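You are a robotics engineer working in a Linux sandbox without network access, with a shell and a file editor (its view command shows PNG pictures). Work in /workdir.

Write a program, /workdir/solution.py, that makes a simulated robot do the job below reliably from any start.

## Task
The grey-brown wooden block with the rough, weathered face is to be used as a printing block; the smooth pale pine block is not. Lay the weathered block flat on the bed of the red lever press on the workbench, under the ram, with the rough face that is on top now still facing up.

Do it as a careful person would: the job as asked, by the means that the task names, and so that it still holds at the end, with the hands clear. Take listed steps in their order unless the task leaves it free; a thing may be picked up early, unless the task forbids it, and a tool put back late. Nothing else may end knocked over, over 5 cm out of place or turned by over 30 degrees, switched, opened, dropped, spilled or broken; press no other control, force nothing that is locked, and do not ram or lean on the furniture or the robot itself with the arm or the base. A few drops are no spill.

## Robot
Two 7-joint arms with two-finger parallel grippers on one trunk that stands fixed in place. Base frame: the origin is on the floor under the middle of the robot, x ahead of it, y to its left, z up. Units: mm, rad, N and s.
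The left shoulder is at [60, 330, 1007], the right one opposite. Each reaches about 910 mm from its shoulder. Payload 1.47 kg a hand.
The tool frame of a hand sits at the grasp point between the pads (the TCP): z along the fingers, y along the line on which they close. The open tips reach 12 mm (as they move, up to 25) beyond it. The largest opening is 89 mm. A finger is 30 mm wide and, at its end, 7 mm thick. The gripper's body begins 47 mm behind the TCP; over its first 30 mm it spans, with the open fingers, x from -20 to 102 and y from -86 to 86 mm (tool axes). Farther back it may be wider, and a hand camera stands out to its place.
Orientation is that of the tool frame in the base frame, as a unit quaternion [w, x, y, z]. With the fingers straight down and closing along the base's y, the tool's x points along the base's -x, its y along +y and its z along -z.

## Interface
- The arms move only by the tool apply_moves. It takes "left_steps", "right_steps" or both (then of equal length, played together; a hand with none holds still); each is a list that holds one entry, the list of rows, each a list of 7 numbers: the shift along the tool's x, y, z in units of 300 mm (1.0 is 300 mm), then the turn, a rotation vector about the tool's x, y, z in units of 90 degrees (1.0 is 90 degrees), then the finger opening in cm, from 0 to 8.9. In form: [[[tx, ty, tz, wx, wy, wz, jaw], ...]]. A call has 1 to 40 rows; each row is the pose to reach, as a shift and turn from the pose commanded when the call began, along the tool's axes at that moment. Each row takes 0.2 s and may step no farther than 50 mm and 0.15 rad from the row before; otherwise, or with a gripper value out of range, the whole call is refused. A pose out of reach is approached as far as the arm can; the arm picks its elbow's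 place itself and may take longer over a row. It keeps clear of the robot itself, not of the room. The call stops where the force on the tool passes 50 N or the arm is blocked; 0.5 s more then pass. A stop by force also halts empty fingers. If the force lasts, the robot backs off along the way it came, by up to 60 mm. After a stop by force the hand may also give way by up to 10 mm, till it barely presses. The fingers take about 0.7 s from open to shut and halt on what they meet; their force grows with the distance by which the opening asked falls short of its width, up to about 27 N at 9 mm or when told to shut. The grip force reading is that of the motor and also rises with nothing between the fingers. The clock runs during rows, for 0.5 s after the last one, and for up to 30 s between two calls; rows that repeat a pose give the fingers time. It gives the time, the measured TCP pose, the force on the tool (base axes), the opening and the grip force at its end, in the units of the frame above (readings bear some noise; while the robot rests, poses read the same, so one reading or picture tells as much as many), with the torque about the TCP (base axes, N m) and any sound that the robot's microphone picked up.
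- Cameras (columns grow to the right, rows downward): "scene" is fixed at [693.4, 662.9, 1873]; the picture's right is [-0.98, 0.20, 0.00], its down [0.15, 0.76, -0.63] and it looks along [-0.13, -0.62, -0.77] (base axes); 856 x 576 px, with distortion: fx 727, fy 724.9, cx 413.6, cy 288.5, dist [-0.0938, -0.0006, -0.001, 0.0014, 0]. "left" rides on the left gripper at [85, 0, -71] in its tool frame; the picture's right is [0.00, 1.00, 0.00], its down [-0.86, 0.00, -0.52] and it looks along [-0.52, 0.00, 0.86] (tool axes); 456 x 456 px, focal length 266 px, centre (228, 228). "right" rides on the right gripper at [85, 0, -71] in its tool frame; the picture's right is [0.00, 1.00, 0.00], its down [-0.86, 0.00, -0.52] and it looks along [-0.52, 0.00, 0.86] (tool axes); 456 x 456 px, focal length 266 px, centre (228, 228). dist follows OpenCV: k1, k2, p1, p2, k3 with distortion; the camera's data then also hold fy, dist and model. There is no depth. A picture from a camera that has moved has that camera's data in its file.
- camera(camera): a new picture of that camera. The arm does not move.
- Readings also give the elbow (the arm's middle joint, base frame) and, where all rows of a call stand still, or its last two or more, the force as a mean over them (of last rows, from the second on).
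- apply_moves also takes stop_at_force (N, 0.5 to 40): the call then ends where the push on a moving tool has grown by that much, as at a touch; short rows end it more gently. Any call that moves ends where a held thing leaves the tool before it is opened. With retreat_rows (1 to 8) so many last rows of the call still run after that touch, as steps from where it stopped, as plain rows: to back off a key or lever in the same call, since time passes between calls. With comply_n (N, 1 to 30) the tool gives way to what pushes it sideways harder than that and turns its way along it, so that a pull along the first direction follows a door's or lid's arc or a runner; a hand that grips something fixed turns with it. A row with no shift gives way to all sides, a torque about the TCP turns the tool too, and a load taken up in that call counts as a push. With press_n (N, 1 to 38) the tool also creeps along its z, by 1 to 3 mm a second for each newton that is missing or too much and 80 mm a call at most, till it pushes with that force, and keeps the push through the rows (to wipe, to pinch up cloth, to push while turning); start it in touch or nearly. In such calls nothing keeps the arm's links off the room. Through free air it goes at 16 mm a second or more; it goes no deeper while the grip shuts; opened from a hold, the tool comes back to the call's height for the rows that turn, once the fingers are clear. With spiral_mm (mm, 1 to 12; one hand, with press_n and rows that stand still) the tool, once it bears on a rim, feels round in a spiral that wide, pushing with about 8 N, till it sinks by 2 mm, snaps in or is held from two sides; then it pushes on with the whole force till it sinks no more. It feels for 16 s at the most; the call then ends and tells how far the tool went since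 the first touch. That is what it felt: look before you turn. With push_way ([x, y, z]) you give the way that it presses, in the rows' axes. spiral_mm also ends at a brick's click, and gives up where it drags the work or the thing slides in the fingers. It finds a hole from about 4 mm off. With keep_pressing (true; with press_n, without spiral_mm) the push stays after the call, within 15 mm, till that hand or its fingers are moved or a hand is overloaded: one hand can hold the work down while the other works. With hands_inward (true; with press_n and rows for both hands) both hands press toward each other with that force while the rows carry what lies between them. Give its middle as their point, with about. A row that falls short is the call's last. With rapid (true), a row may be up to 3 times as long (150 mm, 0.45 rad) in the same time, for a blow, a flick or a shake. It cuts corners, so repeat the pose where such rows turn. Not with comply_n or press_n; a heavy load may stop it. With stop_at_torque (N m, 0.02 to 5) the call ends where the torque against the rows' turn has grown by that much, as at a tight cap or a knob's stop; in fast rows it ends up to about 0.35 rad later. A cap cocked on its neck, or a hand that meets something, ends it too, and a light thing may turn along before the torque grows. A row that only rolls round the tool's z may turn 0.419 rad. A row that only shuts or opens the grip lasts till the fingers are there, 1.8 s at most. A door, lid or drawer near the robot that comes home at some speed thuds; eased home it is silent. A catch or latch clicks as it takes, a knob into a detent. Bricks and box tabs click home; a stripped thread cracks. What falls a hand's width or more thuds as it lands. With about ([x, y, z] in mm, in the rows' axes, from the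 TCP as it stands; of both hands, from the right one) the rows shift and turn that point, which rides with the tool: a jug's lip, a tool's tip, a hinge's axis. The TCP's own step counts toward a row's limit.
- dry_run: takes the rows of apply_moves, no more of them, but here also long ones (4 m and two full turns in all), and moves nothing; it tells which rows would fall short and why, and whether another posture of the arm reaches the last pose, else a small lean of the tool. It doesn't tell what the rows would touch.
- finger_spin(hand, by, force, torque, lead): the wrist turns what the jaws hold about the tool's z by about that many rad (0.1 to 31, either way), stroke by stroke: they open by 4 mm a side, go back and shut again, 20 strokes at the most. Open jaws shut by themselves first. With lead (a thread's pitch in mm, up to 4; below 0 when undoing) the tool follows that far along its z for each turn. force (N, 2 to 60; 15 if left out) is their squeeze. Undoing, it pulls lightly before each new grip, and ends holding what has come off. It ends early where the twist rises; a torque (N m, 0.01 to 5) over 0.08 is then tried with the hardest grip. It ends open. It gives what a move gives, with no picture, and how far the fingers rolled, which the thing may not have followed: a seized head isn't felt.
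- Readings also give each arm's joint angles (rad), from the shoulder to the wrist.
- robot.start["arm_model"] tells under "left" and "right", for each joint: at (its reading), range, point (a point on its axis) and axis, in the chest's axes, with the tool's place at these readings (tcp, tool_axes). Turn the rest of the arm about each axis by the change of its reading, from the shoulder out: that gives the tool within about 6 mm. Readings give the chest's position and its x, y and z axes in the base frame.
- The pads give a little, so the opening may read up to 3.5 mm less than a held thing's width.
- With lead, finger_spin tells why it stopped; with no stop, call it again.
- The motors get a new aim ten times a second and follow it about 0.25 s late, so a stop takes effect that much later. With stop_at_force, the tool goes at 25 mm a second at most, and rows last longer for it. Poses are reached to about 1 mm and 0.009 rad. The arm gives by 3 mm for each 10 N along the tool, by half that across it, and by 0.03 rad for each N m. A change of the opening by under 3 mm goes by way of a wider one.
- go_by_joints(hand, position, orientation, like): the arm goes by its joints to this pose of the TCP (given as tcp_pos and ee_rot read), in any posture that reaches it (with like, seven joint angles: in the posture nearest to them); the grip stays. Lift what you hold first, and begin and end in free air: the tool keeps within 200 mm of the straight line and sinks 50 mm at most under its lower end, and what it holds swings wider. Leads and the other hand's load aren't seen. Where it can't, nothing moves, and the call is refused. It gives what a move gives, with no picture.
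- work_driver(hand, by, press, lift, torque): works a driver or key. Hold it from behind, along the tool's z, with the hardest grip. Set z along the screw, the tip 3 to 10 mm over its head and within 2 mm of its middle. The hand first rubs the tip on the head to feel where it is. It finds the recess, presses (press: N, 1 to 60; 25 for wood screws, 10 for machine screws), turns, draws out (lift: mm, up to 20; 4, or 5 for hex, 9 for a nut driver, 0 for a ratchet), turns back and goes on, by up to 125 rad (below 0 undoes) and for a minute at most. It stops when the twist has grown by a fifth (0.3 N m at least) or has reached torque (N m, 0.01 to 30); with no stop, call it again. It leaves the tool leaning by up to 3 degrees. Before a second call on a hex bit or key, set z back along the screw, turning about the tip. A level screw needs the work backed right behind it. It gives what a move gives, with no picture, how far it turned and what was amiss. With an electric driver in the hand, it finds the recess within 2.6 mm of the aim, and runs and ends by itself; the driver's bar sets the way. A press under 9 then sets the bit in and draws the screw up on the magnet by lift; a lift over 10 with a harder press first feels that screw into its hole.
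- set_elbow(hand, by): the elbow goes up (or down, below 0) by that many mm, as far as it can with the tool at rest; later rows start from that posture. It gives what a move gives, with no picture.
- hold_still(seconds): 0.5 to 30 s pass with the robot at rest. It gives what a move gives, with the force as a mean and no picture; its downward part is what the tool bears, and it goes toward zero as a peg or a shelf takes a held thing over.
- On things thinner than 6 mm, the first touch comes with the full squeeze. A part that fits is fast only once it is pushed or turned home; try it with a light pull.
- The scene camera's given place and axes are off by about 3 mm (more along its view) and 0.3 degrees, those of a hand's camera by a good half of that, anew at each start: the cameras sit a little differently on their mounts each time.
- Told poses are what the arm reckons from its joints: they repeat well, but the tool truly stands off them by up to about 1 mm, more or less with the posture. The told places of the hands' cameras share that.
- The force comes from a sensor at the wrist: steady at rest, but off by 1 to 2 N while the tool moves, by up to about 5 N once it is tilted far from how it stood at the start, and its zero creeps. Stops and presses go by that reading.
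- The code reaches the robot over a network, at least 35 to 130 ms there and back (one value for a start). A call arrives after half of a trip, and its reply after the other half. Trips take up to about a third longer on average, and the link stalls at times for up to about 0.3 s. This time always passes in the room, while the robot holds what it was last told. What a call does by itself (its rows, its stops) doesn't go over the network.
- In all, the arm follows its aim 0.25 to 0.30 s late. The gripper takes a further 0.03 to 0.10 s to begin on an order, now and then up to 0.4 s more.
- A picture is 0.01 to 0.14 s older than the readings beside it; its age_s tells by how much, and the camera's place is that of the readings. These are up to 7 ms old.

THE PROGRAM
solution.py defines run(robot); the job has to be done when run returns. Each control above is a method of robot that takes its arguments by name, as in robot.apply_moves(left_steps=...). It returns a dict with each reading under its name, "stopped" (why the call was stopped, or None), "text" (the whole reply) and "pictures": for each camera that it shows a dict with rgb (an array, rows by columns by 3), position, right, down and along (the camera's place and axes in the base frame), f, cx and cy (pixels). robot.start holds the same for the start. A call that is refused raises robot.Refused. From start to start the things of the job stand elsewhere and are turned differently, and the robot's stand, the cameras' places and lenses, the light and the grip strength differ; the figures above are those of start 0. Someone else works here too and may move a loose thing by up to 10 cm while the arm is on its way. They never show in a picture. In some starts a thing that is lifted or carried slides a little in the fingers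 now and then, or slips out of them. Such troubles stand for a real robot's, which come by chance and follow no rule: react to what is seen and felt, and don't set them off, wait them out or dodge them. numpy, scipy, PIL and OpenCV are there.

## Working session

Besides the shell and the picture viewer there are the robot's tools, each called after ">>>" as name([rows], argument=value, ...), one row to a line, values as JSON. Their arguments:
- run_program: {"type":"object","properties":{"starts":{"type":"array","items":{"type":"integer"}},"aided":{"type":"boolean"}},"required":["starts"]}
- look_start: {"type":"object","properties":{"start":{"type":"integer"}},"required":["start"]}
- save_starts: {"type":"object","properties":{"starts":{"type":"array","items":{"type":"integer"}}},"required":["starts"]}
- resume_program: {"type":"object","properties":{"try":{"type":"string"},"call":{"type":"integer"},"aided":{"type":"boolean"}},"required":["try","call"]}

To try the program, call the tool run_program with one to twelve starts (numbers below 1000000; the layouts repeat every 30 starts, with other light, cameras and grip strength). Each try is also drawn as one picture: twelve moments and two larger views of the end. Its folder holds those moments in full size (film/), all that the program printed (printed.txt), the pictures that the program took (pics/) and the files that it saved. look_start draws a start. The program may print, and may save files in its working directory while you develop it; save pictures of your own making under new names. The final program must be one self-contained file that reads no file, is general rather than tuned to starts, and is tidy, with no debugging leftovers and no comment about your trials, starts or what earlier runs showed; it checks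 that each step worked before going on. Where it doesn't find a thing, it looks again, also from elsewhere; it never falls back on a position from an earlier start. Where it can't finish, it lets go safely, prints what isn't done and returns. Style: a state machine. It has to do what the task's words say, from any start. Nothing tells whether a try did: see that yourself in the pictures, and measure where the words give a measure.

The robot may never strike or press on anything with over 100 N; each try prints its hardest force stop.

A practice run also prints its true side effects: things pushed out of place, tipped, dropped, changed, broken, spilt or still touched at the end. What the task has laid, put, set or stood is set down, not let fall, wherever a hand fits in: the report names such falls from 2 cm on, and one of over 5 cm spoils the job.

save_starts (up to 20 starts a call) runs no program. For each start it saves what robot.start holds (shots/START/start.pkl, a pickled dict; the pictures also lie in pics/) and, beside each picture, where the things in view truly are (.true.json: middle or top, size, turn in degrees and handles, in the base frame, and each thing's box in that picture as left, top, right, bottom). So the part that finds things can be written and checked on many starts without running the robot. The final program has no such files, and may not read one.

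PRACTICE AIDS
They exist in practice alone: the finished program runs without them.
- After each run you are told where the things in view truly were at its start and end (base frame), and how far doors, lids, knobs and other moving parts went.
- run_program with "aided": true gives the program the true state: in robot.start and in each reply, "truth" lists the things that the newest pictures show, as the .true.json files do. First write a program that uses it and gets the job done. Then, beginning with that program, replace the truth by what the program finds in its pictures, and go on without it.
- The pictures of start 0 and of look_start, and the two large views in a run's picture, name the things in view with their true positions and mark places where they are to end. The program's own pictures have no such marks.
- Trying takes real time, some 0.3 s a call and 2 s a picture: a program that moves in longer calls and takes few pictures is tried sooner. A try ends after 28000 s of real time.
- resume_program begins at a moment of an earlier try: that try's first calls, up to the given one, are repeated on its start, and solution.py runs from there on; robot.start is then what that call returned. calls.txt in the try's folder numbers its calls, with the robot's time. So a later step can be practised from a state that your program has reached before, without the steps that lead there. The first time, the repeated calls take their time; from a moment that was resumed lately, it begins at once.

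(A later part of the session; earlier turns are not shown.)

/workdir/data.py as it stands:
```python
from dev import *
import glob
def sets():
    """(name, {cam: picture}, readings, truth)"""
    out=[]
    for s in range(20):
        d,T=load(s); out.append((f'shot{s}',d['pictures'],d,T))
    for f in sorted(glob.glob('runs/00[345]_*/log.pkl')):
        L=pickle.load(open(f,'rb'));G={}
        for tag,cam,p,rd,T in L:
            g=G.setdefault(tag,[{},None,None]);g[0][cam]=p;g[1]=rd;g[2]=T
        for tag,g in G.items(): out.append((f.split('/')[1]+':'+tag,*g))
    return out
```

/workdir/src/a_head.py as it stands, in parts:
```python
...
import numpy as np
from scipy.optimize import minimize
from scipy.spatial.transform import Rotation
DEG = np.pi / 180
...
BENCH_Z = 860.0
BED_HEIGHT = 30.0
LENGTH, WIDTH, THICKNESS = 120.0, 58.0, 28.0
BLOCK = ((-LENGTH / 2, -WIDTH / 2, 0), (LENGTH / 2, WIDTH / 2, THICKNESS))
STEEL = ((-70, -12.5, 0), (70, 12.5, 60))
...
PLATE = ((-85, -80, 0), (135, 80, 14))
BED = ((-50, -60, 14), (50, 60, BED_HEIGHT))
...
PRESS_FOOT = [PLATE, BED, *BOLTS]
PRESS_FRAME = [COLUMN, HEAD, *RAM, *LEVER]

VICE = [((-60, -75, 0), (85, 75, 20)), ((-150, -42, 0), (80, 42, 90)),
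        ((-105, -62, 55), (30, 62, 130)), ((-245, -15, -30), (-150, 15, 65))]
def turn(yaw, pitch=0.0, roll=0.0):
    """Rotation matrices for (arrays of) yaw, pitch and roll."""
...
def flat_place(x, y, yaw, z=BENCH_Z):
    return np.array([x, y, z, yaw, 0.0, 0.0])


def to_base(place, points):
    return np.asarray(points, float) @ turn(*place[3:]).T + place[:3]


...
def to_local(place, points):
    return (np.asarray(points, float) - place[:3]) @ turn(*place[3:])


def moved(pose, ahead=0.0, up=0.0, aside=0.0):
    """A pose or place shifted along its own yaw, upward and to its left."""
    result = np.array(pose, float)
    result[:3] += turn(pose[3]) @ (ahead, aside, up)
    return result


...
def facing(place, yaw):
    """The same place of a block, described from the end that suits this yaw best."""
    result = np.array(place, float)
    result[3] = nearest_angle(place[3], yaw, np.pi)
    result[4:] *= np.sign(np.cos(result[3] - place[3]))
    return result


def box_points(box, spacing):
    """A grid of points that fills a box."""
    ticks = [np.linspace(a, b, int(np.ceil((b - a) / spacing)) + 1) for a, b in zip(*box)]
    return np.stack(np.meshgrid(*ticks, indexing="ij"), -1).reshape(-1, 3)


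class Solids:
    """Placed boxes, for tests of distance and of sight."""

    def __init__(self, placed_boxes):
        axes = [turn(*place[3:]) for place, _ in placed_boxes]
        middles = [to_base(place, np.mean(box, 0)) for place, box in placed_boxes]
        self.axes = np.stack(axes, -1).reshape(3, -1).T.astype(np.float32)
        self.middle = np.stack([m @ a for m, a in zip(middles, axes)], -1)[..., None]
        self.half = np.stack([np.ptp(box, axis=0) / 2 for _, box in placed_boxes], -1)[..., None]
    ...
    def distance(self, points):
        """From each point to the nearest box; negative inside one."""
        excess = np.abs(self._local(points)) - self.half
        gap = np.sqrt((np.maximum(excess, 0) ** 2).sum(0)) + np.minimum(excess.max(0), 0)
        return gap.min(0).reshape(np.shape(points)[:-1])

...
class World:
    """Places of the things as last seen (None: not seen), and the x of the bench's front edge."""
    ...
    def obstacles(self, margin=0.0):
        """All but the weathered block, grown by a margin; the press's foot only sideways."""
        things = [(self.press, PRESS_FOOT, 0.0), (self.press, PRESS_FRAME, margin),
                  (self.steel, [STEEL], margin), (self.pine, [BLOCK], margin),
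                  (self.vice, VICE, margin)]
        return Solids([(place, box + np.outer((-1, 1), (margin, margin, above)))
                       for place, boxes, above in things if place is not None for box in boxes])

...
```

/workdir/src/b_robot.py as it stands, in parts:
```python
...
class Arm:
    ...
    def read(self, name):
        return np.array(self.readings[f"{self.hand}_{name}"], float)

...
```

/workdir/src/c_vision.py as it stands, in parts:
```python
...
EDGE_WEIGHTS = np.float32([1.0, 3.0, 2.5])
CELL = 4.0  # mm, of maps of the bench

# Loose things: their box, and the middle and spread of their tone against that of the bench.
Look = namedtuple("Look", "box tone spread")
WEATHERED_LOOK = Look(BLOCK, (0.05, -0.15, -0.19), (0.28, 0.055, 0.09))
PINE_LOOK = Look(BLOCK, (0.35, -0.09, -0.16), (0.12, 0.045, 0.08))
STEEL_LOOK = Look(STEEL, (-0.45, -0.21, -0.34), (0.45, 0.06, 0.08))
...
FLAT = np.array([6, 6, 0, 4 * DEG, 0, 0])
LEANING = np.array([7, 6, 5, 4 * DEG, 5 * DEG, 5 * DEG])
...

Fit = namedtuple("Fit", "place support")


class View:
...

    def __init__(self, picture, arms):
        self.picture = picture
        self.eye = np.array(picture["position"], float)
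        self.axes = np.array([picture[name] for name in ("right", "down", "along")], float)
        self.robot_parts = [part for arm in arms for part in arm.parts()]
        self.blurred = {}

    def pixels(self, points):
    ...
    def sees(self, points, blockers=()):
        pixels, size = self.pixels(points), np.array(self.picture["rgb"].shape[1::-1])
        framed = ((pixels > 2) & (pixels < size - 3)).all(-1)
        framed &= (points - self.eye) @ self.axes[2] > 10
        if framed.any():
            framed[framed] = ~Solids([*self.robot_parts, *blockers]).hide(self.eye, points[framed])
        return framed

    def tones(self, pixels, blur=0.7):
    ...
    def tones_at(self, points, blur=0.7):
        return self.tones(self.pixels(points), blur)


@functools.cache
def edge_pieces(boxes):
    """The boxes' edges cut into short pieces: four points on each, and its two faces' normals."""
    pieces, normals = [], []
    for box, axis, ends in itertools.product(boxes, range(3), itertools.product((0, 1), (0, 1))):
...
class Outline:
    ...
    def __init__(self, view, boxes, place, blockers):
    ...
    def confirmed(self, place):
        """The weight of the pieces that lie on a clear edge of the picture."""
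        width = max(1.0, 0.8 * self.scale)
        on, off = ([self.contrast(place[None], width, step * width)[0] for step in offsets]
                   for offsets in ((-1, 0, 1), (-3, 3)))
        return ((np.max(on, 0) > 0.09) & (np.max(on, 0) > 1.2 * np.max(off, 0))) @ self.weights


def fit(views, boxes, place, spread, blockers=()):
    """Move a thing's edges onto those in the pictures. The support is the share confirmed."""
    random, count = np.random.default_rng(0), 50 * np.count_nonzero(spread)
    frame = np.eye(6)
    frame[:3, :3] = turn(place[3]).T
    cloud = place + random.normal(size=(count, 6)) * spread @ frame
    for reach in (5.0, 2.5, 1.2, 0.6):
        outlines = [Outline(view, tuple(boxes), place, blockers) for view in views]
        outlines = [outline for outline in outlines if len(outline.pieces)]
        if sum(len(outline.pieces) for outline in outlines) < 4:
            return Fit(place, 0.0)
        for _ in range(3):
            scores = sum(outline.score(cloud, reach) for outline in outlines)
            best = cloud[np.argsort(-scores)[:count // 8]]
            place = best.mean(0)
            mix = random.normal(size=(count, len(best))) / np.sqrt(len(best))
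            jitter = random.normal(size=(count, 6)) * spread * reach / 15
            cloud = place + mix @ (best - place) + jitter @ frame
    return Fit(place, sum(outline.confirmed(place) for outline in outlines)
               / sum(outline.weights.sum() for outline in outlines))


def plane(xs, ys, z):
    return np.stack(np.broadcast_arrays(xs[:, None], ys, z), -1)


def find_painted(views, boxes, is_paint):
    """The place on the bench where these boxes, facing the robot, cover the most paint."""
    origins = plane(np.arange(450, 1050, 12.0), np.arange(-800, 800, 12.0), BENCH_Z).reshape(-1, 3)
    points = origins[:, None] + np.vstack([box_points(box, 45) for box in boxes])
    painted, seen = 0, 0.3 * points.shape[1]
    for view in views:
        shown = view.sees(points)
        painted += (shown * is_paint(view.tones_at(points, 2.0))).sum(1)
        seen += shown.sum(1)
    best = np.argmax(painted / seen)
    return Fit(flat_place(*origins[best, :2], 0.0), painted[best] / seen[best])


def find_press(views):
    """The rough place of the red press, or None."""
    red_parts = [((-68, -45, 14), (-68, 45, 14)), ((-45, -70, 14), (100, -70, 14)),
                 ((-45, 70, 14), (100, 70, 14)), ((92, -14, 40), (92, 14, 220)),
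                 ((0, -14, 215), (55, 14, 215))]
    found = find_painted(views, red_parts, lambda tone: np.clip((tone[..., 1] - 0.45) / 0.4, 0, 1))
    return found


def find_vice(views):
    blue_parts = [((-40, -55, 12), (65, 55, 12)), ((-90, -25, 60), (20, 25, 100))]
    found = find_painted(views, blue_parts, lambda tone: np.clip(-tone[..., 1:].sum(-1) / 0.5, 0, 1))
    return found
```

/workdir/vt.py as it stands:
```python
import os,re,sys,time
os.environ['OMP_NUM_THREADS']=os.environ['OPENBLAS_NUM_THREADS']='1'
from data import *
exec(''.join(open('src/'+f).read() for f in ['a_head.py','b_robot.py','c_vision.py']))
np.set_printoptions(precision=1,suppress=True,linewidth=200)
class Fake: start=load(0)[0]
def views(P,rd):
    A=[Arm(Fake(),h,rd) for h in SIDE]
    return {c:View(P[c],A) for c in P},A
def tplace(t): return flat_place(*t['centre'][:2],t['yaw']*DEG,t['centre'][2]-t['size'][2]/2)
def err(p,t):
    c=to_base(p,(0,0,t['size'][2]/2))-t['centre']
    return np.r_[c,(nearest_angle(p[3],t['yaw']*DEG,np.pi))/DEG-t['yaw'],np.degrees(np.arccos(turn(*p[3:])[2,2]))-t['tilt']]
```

View /workdir/pics/a.png

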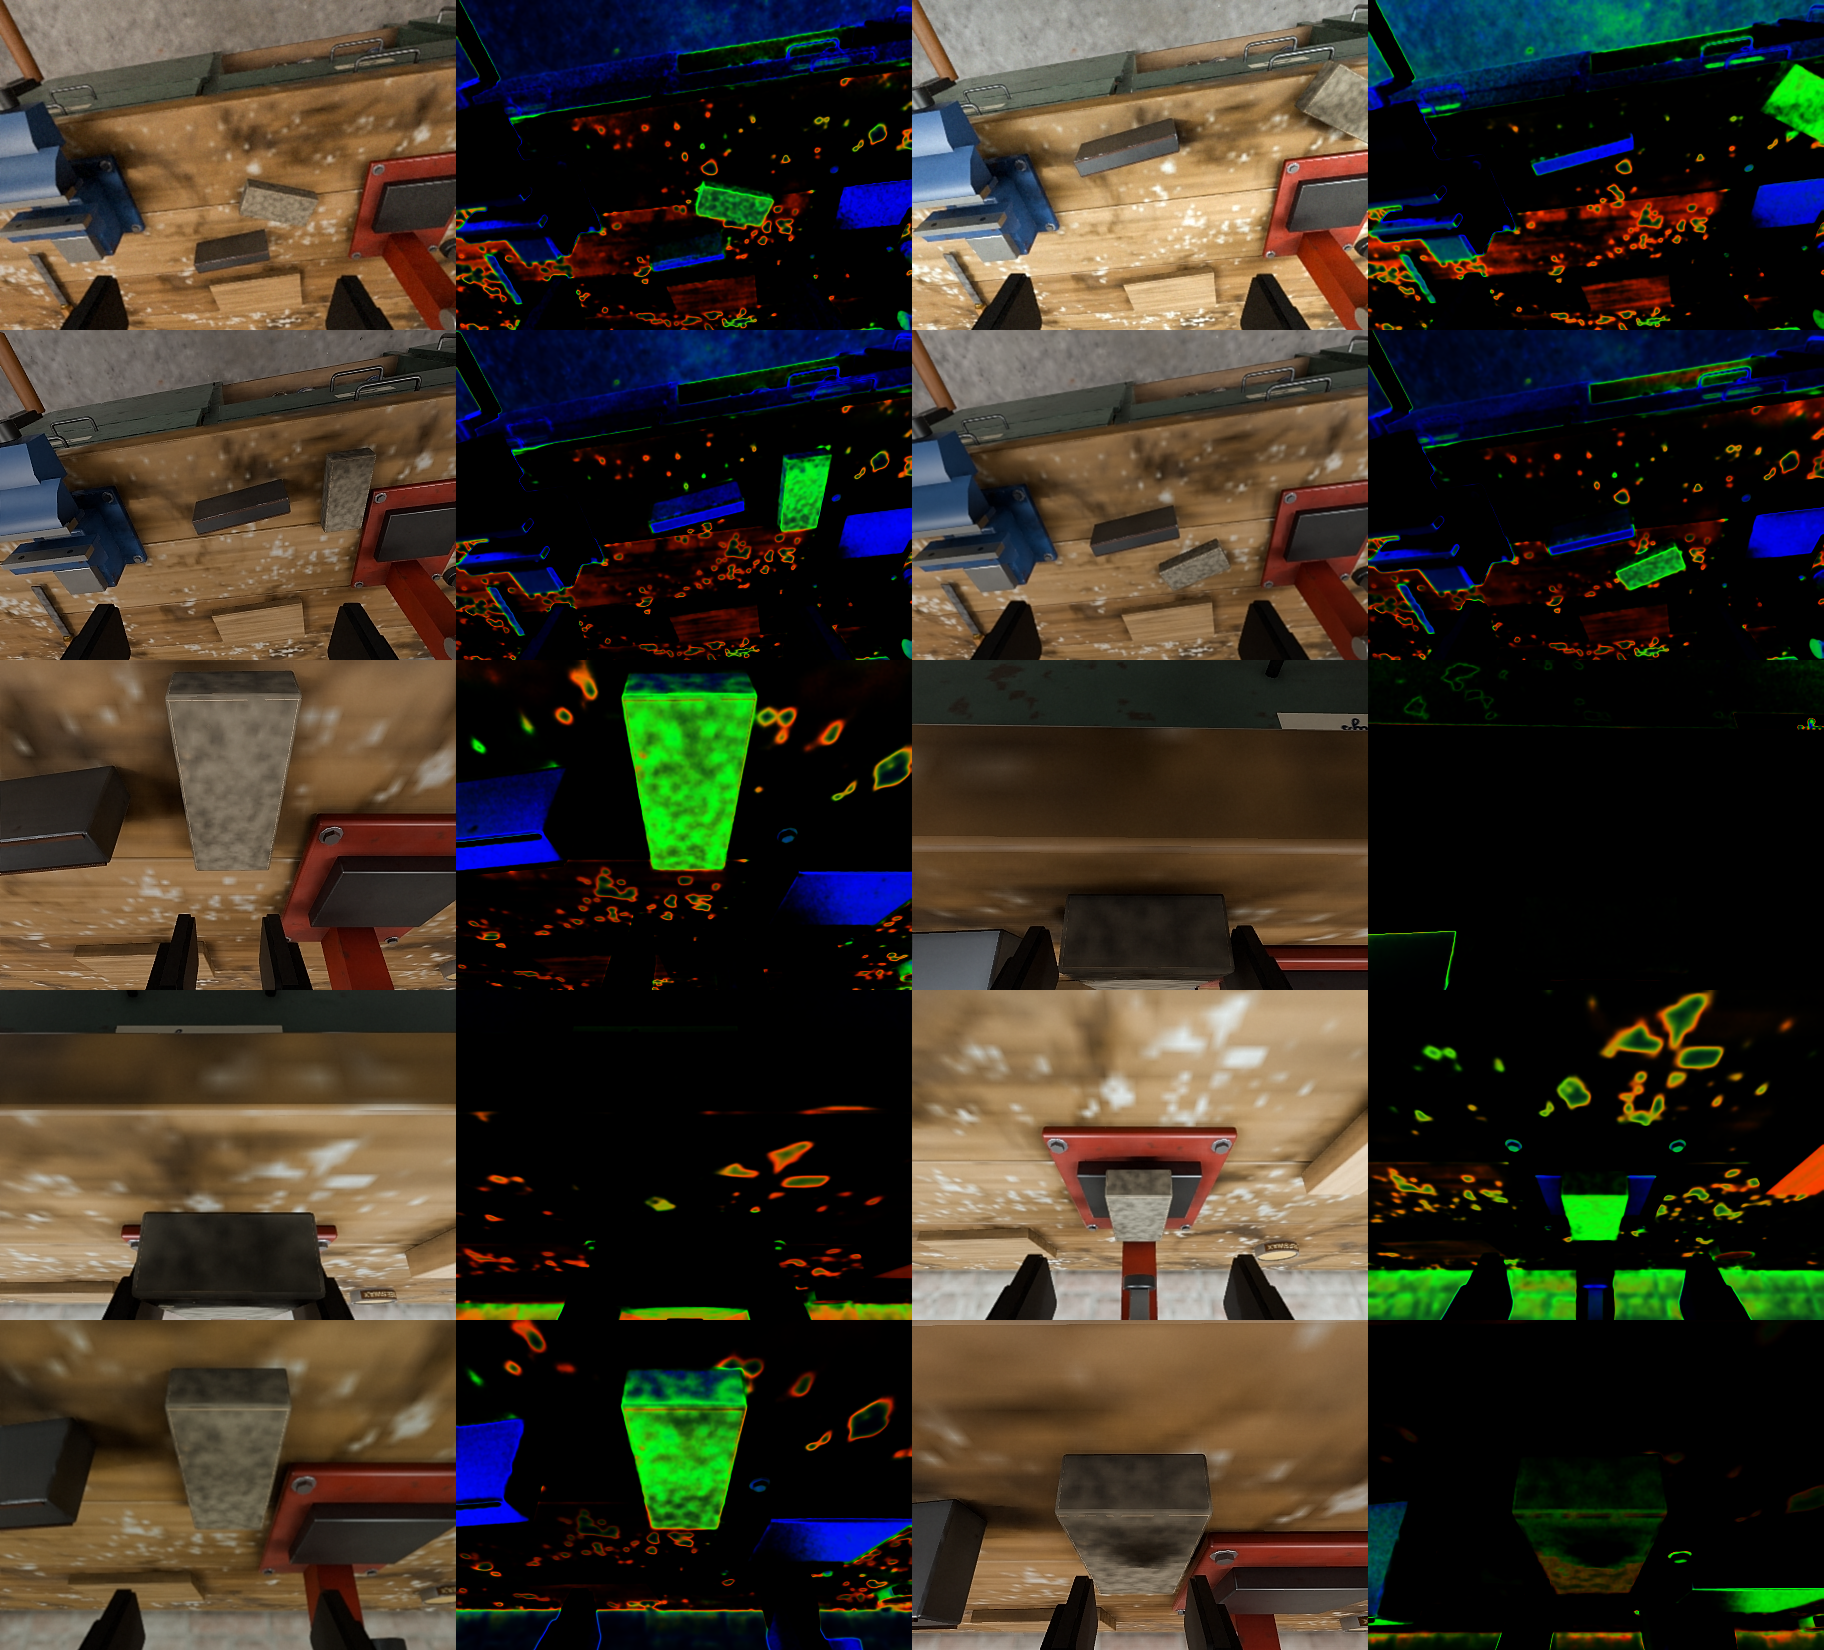

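```bash
cd /workdir && python - <<'EOF'
s=open('src/c_vision.py').read()
s=s[:s.index('def plane(')]
s=s.replace('''# Loose things: their box, and the middle and spread of their tone against that of the bench.
Look = namedtuple("Look", "box tone spread")
WEATHERED_LOOK = Look(BLOCK, (0.05, -0.15, -0.19), (0.28, 0.055, 0.09))
''','''# How things look: their box, and the middle and spread of their tone against that of the bench.
Look = namedtuple("Look", "box tone spread")
BENCH_LOOK = Look(None, (0.0, 0.0, 0.0), (1.0, 0.1, 0.2))
WEATHERED_LOOK = Look(BLOCK, (0.0, -0.16, -0.2), (0.3, 0.055, 0.09))
SHADED_LOOK = Look(BLOCK, (-0.3, -0.16, -0.21), (0.8, 0.06, 0.1))  # the same, under a hand
''')
s=s.replace('''Fit = namedtuple("Fit", "place support")
''','''# The support is the share of a thing's edges that the pictures confirm.
Fit = namedtuple("Fit", "place support sharpness")
''')
s=s.replace('''    def __init__(self, picture, arms):
        self.picture = picture
''','''    def __init__(self, picture, arms, bench_tone=None):
        self.picture, self.bench_tone = picture, bench_tone
''')
s=s.replace('''        return self.tones(self.pixels(points), blur)
''','''        return self.tones(self.pixels(points), blur)

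    def likeness(self, look, points):
        """How well the tone at each point agrees with a look, from 0 to 1."""
        deviation = (self.tones_at(points, 1.0) - self.bench_tone - look.tone) / look.spread
        return np.exp(-0.5 * (deviation ** 2).sum(-1))
''')
s=s.replace('''    """Move a thing's edges onto those in the pictures. The support is the share confirmed."""''','''    """Move a thing's edges onto those in the pictures, by a cloud of places that shrinks."""''')
s=s.replace("return Fit(place, 0.0)","return Fit(place, 0.0, 0.0)")
s=s.replace('''    return Fit(place, sum(outline.confirmed(place) for outline in outlines)
               / sum(outline.weights.sum() for outline in outlines))
''','''    total = sum(outline.weights.sum() for outline in outlines)
    return Fit(place, sum(outline.confirmed(place) for outline in outlines) / total,
               scores.max() / total)
''')
s+='''def plane(xs, ys, z):
    return np.stack(np.broadcast_arrays(xs[:, None], ys, z), -1)


def find_painted(views, boxes, paint):
    """The rough place, facing the robot, at which these boxes cover enough paint, or None."""
    origins = plane(np.arange(450, 1050, 12.0), np.arange(-800, 800, 12.0), BENCH_Z).reshape(-1, 3)
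    points = origins[:, None] + np.vstack([box_points(box, 45) for box in boxes])
    painted, seen = 0, 0.3 * points.shape[1]
    for view in views:
        shown = view.sees(points)
        painted += (shown * np.clip(paint(view.tones_at(points, 2.0)), 0, 1)).sum(1)
        seen += shown.sum(1)
    share = painted / seen
    if share.max() < 0.35:
        return None
    near = np.linalg.norm(origins - origins[np.argmax(share)], axis=1) < 80
    return flat_place(*origins[near & (share > 0.9 * share.max()), :2].mean(0), 0.0)


def find_press(views):
    red_parts = [((-68, -45, 14), (-68, 45, 14)), ((-45, -70, 14), (100, -70, 14)),
                 ((-45, 70, 14), (100, 70, 14)), ((92, -14, 40), (92, 14, 220)),
                 ((0, -14, 215), (55, 14, 215))]
    return find_painted(views, red_parts, lambda tone: (tone[..., 1] - 0.45) / 0.4)


def find_vice(views):
    blue_parts = [((-40, -65, 14), (85, 65, 14)), ((-90, -25, 60), (20, 25, 100))]
    rough = find_painted(views, blue_parts, lambda tone: -tone[..., 1:].sum(-1) / 0.3)
    if rough is None:
        return None
    fits = [fit(views, VICE[:1], moved(rough, ahead, 0, aside), FLAT * (1, 1, 0, 0, 0, 0),
                placed(rough, VICE[1:])) for ahead in (-15, 15) for aside in (-20, 0, 20)]
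    return max(fits, key=lambda found: found.sharpness).place


def measure_press(views, rough):
    """The press's exact place, or None. The views are shifted to agree on it."""
    fits = [(view, fit([view], [PLATE, BED], rough, FLAT, placed(rough, PRESS_FRAME)))
            for view in views]
    fits = [(view, found.place) for view, found in fits if found.support > 0.3]
    if not fits:
        return None
    press = np.mean([place for _, place in fits], 0)
    for view, place in fits:
        view.eye += (press - place)[:3]
    return press


def find_edge(views, press):
    """The x at which the wood of the bench ends in front of the press."""
    xs = press[0] - np.arange(95, 400, 2.0)
    points = plane(xs, press[1] + np.arange(-400, 300, 10.0), BENCH_Z)
    seen = [view.sees(points) for view in views]
    wood = sum(shown * view.likeness(BENCH_LOOK, points) for view, shown in zip(views, seen))
    return xs[np.argmax(np.cumsum(wood.sum(1) / (sum(seen).sum(1) + 1) - 0.4))]


@functools.cache
def top_patterns(box):
    """Filters that answer to a box's top face on a map, for a fan of yaws."""
    ticks = CELL * np.arange(-22, 23)
    patterns = {}
    for yaw in np.arange(0, 180, 7.5) * DEG:
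        beyond = (np.abs(plane(ticks, ticks, 0) @ turn(yaw)) - box[1])[..., :2].max(-1)
        inside, around = beyond < 0, (beyond > 2) & (beyond < 12)
        patterns[yaw] = np.float32(inside / inside.sum() - 0.6 * around / around.sum())
    return patterns


def propose(views, look, area, z, blockers, count):
    """Level places, in an area of the bench, at which a top face of this look may lie."""
    xs, ys = (np.arange(low - 70, high + 70, CELL) for low, high in area)
    points = plane(xs, ys, z + look.box[1][2])
    seen = [view.sees(points, blockers) for view in views]
    alike = sum(shown * view.likeness(look, points) for view, shown in zip(views, seen))
    chart = np.float32((alike + 0.02) / (sum(seen) + 0.1))
    yaws, patterns = zip(*top_patterns(look.box).items())
    answers = np.array([cv2.filter2D(chart, -1, pattern) for pattern in patterns])
    low, high = np.transpose(area)
    best = answers.max(0) * ((points[..., :2] > low) & (points[..., :2] < high)).all(-1)
    for _ in range(count):
        i, j = np.unravel_index(np.argmax(best), best.shape)
        if best[i, j] > 0.12:
            yield flat_place(xs[i], ys[j], yaws[np.argmax(answers[:, i, j])], z)
        best[np.linalg.norm(points - points[i, j], axis=-1) < 0.9 * look.box[1][1]] = 0


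def top_points(box, place):
    (x0, y0, _), (x1, y1, z) = box
    return to_base(place, box_points(((x0 + 4, y0 + 4, z), (x1 - 4, y1 - 4, z)), 4))


def best_fit(views, look, fits, blockers):
    """The place of the fit that agrees best in both edges and tone, or None if none is good."""
    rated = []
    for found in fits:
        top = top_points(look.box, found.place)
        alike = np.concatenate([view.likeness(look, top)[view.sees(top, blockers)]
                                for view in views])
        if len(alike) > 0.25 * len(top) and alike.mean() > 0.25 and found.support > 0.45:
            rated.append((found.sharpness * np.sqrt(alike.mean() * found.support), found.place))
        if DEBUG: print('      ',found.place[:3],found.place[3:]/DEG,f'sup {found.support:.2f} sharp {found.sharpness:.2f} like {alike.mean() if len(alike) else 0:.2f} vis {len(alike)/len(top):.2f} rough {roughness(views, found.place, blockers):.3f}')
    return max(rated, key=lambda pair: pair[0])[1] if rated else None


def roughness(views, place, blockers):
    """How mottled the top of a block is, in the view that shows it best."""
    top = to_base(place, box_points(((-48, -17, THICKNESS), (48, 17, THICKNESS)), 3))
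    ripples = [(view.tones_at(top, 1.0) - view.tones_at(top, 2.8))[view.sees(top, blockers), 0]
               for view in views]
    return max((ripple.std() for ripple in ripples if len(ripple) > 50), default=0.0)


def settled(place, press):
    """The place of a block whose top is at this spot, at rest on the bench and the press."""
    under = box_points(((-57, -26, 0), (57, 26, 0)), 5)
    spots = to_local(press, to_base(flat_place(*place[[0, 1, 3]]), under))[:, :2]
    heights = np.max([high[2] * ((spots > low[:2]) & (spots < high[:2])).all(1)
                      for low, high in PRESS_FOOT], 0)
    rise, along, across = linprog((1, 0, 0), -np.c_[np.ones(len(under)), under[:, :2]], -heights,
                                  bounds=(None, None)).x
    angles = (place[3], -np.arctan(along), np.arctan(across))
    middle = to_base(place, (0, 0, THICKNESS)) - THICKNESS * turn(*angles)[:, 2]
    return np.r_[middle[:2], BENCH_Z + rise, angles]


def level_at(place, z):
    return abs(place[2] - z) < 4 and abs(place[4]) < 3.5 * DEG and abs(place[5]) < 7 * DEG


def fit_on_press(views, guess, blockers):
    """Fit a block that may lean; one that turns out to be level is set exactly so."""
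    found = fit(views, [BLOCK], guess, LEANING, blockers)
    for z in (BENCH_Z, BENCH_Z + BED_HEIGHT):
        if level_at(found.place, z):
            return fit(views, [BLOCK], flat_place(*found.place[[0, 1, 3]], z), FLAT / 3, blockers)
    return found


def survey(views, rough_press):
    """All that the views show of the bench. Of the two blocks, the mottled one is weathered."""
    world = World(press=measure_press(views, rough_press))
    if world.press is None:
        return world
    x, y = world.press[:2]
    bench = plane(x + np.arange(-170, 200, 12.0), y + np.arange(-450, 400, 12.0), BENCH_Z)
    for view in views:
        view.bench_tone = np.median(view.tones_at(bench)[view.sees(bench)], 0)
    world.edge, world.vice = find_edge(views, world.press), find_vice(views)
    blockers = placed(world.press, PRESS_FRAME) + placed(world.vice, VICE[:2])
    area, fixed = ((world.edge, x + 260), (y - 560, y + 400)), world.obstacles()

    def on_bench(look):
        fits = [fit(views, [look.box], guess, FLAT, blockers)
                for guess in propose(views, look, area, BENCH_Z, blockers + over_foot, 5)]
        return [found for found in fits
                if fixed.distance(to_base(found.place, box_points(look.box, 9))).min() > -5]

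    over_foot = placed(world.press, [((-75, -70, 0), (125, 70, 62))])
    world.steel = best_fit(views, STEEL_LOOK, on_bench(STEEL_LOOK), blockers)
    blockers += placed(world.steel, [STEEL])
    smooth = [found for found in on_bench(PINE_LOOK)
              if roughness(views, found.place, blockers) < MOTTLED]
    world.pine = best_fit(views, PINE_LOOK, smooth, blockers)

    near_press = ((x - 150, x + 150), (y - 145, y + 145))
    guesses = [settled(guess, world.press) for rise in (7, 18, BED_HEIGHT) for guess in
               propose(views, WEATHERED_LOOK, near_press, BENCH_Z + rise, blockers, 1)]
    fits = on_bench(WEATHERED_LOOK) + [fit_on_press(views, guess, blockers) for guess in guesses
                                       if guess[2] > BENCH_Z + 1]
    rough = [found for found in fits if roughness(views, found.place, blockers) > MOTTLED]
    world.block = best_fit(views, WEATHERED_LOOK, rough, blockers)
    return world


def find_block_near(view, world):
    """The block's place in a close view, looked for around where it was last seen, or None."""
    known = world.block
    blockers = placed(world.press, PRESS_FRAME) + placed(world.steel, [STEEL])
    area = [(middle - 110, middle + 110) for middle in known[:2]]
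    guesses = [known, *propose([view], SHADED_LOOK, area, known[2], blockers, 2)]
    guesses = [np.r_[facing(guess, known[3])[:4], known[4:]] for guess in guesses]
    fits = [fit([view], [BLOCK], guess, FLAT * 0.7, blockers) for guess in guesses]
    return best_fit([view], SHADED_LOOK, fits, blockers)
'''
s=s.replace('''CELL = 4.0  # mm, of maps of the bench
''','''CELL = 4.0      # mm, of maps of the bench
MOTTLED = 0.022  # ripple of lightness that tells weathered wood from planed wood
DEBUG = False
''')
open('src/c_vision.py','w').write(s)
s=open('src/a_head.py').read()
s=s.replace("import minimize","import linprog")
s=s.replace("VICE = [((-60, -75, 0), (85, 75, 20)),","VICE = [((-50, -75, 0), (95, 75, 16)),")
s=s.replace('''class Solids:''','''def placed(place, boxes):
    return [] if place is None else [(place, box) for box in boxes]


class Solids:''')
open('src/a_head.py','w').write(s)
EOF
cat > v6.py <<'EOF'
import vt
from vt import *
for name,P,rd,T in sets():
    if 'survey' not in name: continue
    vt.DEBUG=name in sys.argv
    V,A=views(P,rd);X,Y,_=T['arbor press bed']['top'];H=[V['left'],V['right']]
    t=time.time();w=survey(H,find_press(V.values()))
    print(name,w.press[:2]-(X,Y),round(w.press[3]/DEG,1),'edge',round(w.edge-X+200),'vice',w.vice[:2]-(X-100,Y-550),*[(err(p,T[n])[[0,1,3]] if n in T else p[:2]) if p is not None else None for p,n in((w.block,'weathered block'),(w.steel,'steel block'),(w.pine,'pine offcut'))],round(time.time()-t,1),*['%.3f'%roughness(H,p,[]) for p in(w.block,w.pine) if p is not None])
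EOF
python v6.py 003_start0:survey
```

```text
       [ 828.  -266.8  860. ] [99.1  0.   0. ] sup 0.82 sharp 1.54 like 0.64 vis 1.04 rough 0.039
       [ 828.  -266.7  860. ] [99.1  0.   0. ] sup 0.82 sharp 1.54 like 0.64 vis 1.04 rough 0.039
       [ 828.  -266.8  860. ] [99.1  0.   0. ] sup 0.82 sharp 1.54 like 0.64 vis 1.04 rough 0.039
       [ 828.  -266.8  860. ] [99.  0.  0.] sup 0.82 sharp 1.54 like 0.64 vis 1.04 rough 0.039
       [ 740.3 -177.8  860. ] [69.6  0.   0. ] sup 0.89 sharp 1.48 like 0.52 vis 1.66 rough 0.044
       [ 740.2 -177.7  860. ] [69.7  0.   0. ] sup 0.89 sharp 1.48 like 0.52 vis 1.66 rough 0.044
       [ 739.1 -178.   860. ] [66.9  0.   0. ] sup 0.80 sharp 1.39 like 0.52 vis 1.66 rough 0.044
       [ 725.  -172.9  860. ] [72.1  0.   0. ] sup 0.33 sharp 0.86 like 0.46 vis 1.66 rough 0.089
       [ 721.8 -135.9  860. ] [157.5   0.    0. ] sup 0.35 sharp 0.74 like 0.30 vis 2.00 rough 0.078
       [902.7  72.4 871.4] [28.5  7.7 -4.5] sup 0.58 sharp 1.43 like 0.03 vis 0.53 rough 0.086
003_start0:survey [ 1.5 -0.4] 0.3 edge -7 vice [5.1 3.6] [ 1.2  2.3 -0.3] [1.  3.2 1.1] None 1.9 0.044
003_start1:survey [-1.5 -0.1] 0.5 edge -13 vice [-1.1  3.7] [-0.9  3.1 -0.1] [-0.5  4.3 -0.4] [-1.6 -0.2  0.6] 1.7 0.047 0.007
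003_start2:survey [-1.5 -0.1] 0.6 edge -11 vice [-1.1  4.3] [-0.8  1.8 -0.8] [-1.1  4.9 -0.3] [-0.9 -3.   1.1] 1.5 0.038 0.006
003_start3:survey [-1.2 -2.9] 0.1 edge -10 vice [1.9 0.8] [-1.9  0.8 -0.5] [-1.2  1.3  0.5] [ 0.2 -3.4  0.8] 1.7 0.038 0.017
003_start4:survey [ 0.  -4.3] 0.5 edge -9 vice [ 6.6 -1.1] [0.  0.1 0.9] [2.9 0.3 0.2] [-0.1 -2.9  0.6] 1.7 0.048 0.009
003_start5:survey [-2.2 -2. ] 0.2 edge -11 vice [1.3 2.4] [-2.1  2.1  0.1] [-1.2  2.  -0.2] [-2.4 -5.  -0.5] 1.6 0.048 0.009
003_start6:survey [-1.8 -0.3] 0.3 edge -9 vice [2.2 5.5] [-1.   3.6  0.1] [0.  5.  0.7] [-1.8 -2.1  0.3] 1.7 0.043 0.009
003_start7:survey [-0.7 -2.4] 0.3 edge -10 vice [0.5 2.3] [-0.9  0.9  0.4] [0.9 2.7 0.6] [-0.2 -3.2  0.2] 1.7 0.039 0.009
003_start8:survey [ 0.  -1.9] 0.4 edge -9 vice [2.9 0.4] [0.2 1.4 0.4] [ 0.4  1.2 -0.1] [ 0.9 -2.7  0.1] 1.6 0.039 0.009
003_start9:survey [ 0.6 -1.5] 0.6 edge -10 vice [6. 0.] [0.3 0.3 0.1] [ 2.2  0.9 -0.5] [ 0.7 -3.2 -0.3] 1.6 0.041 0.007
```

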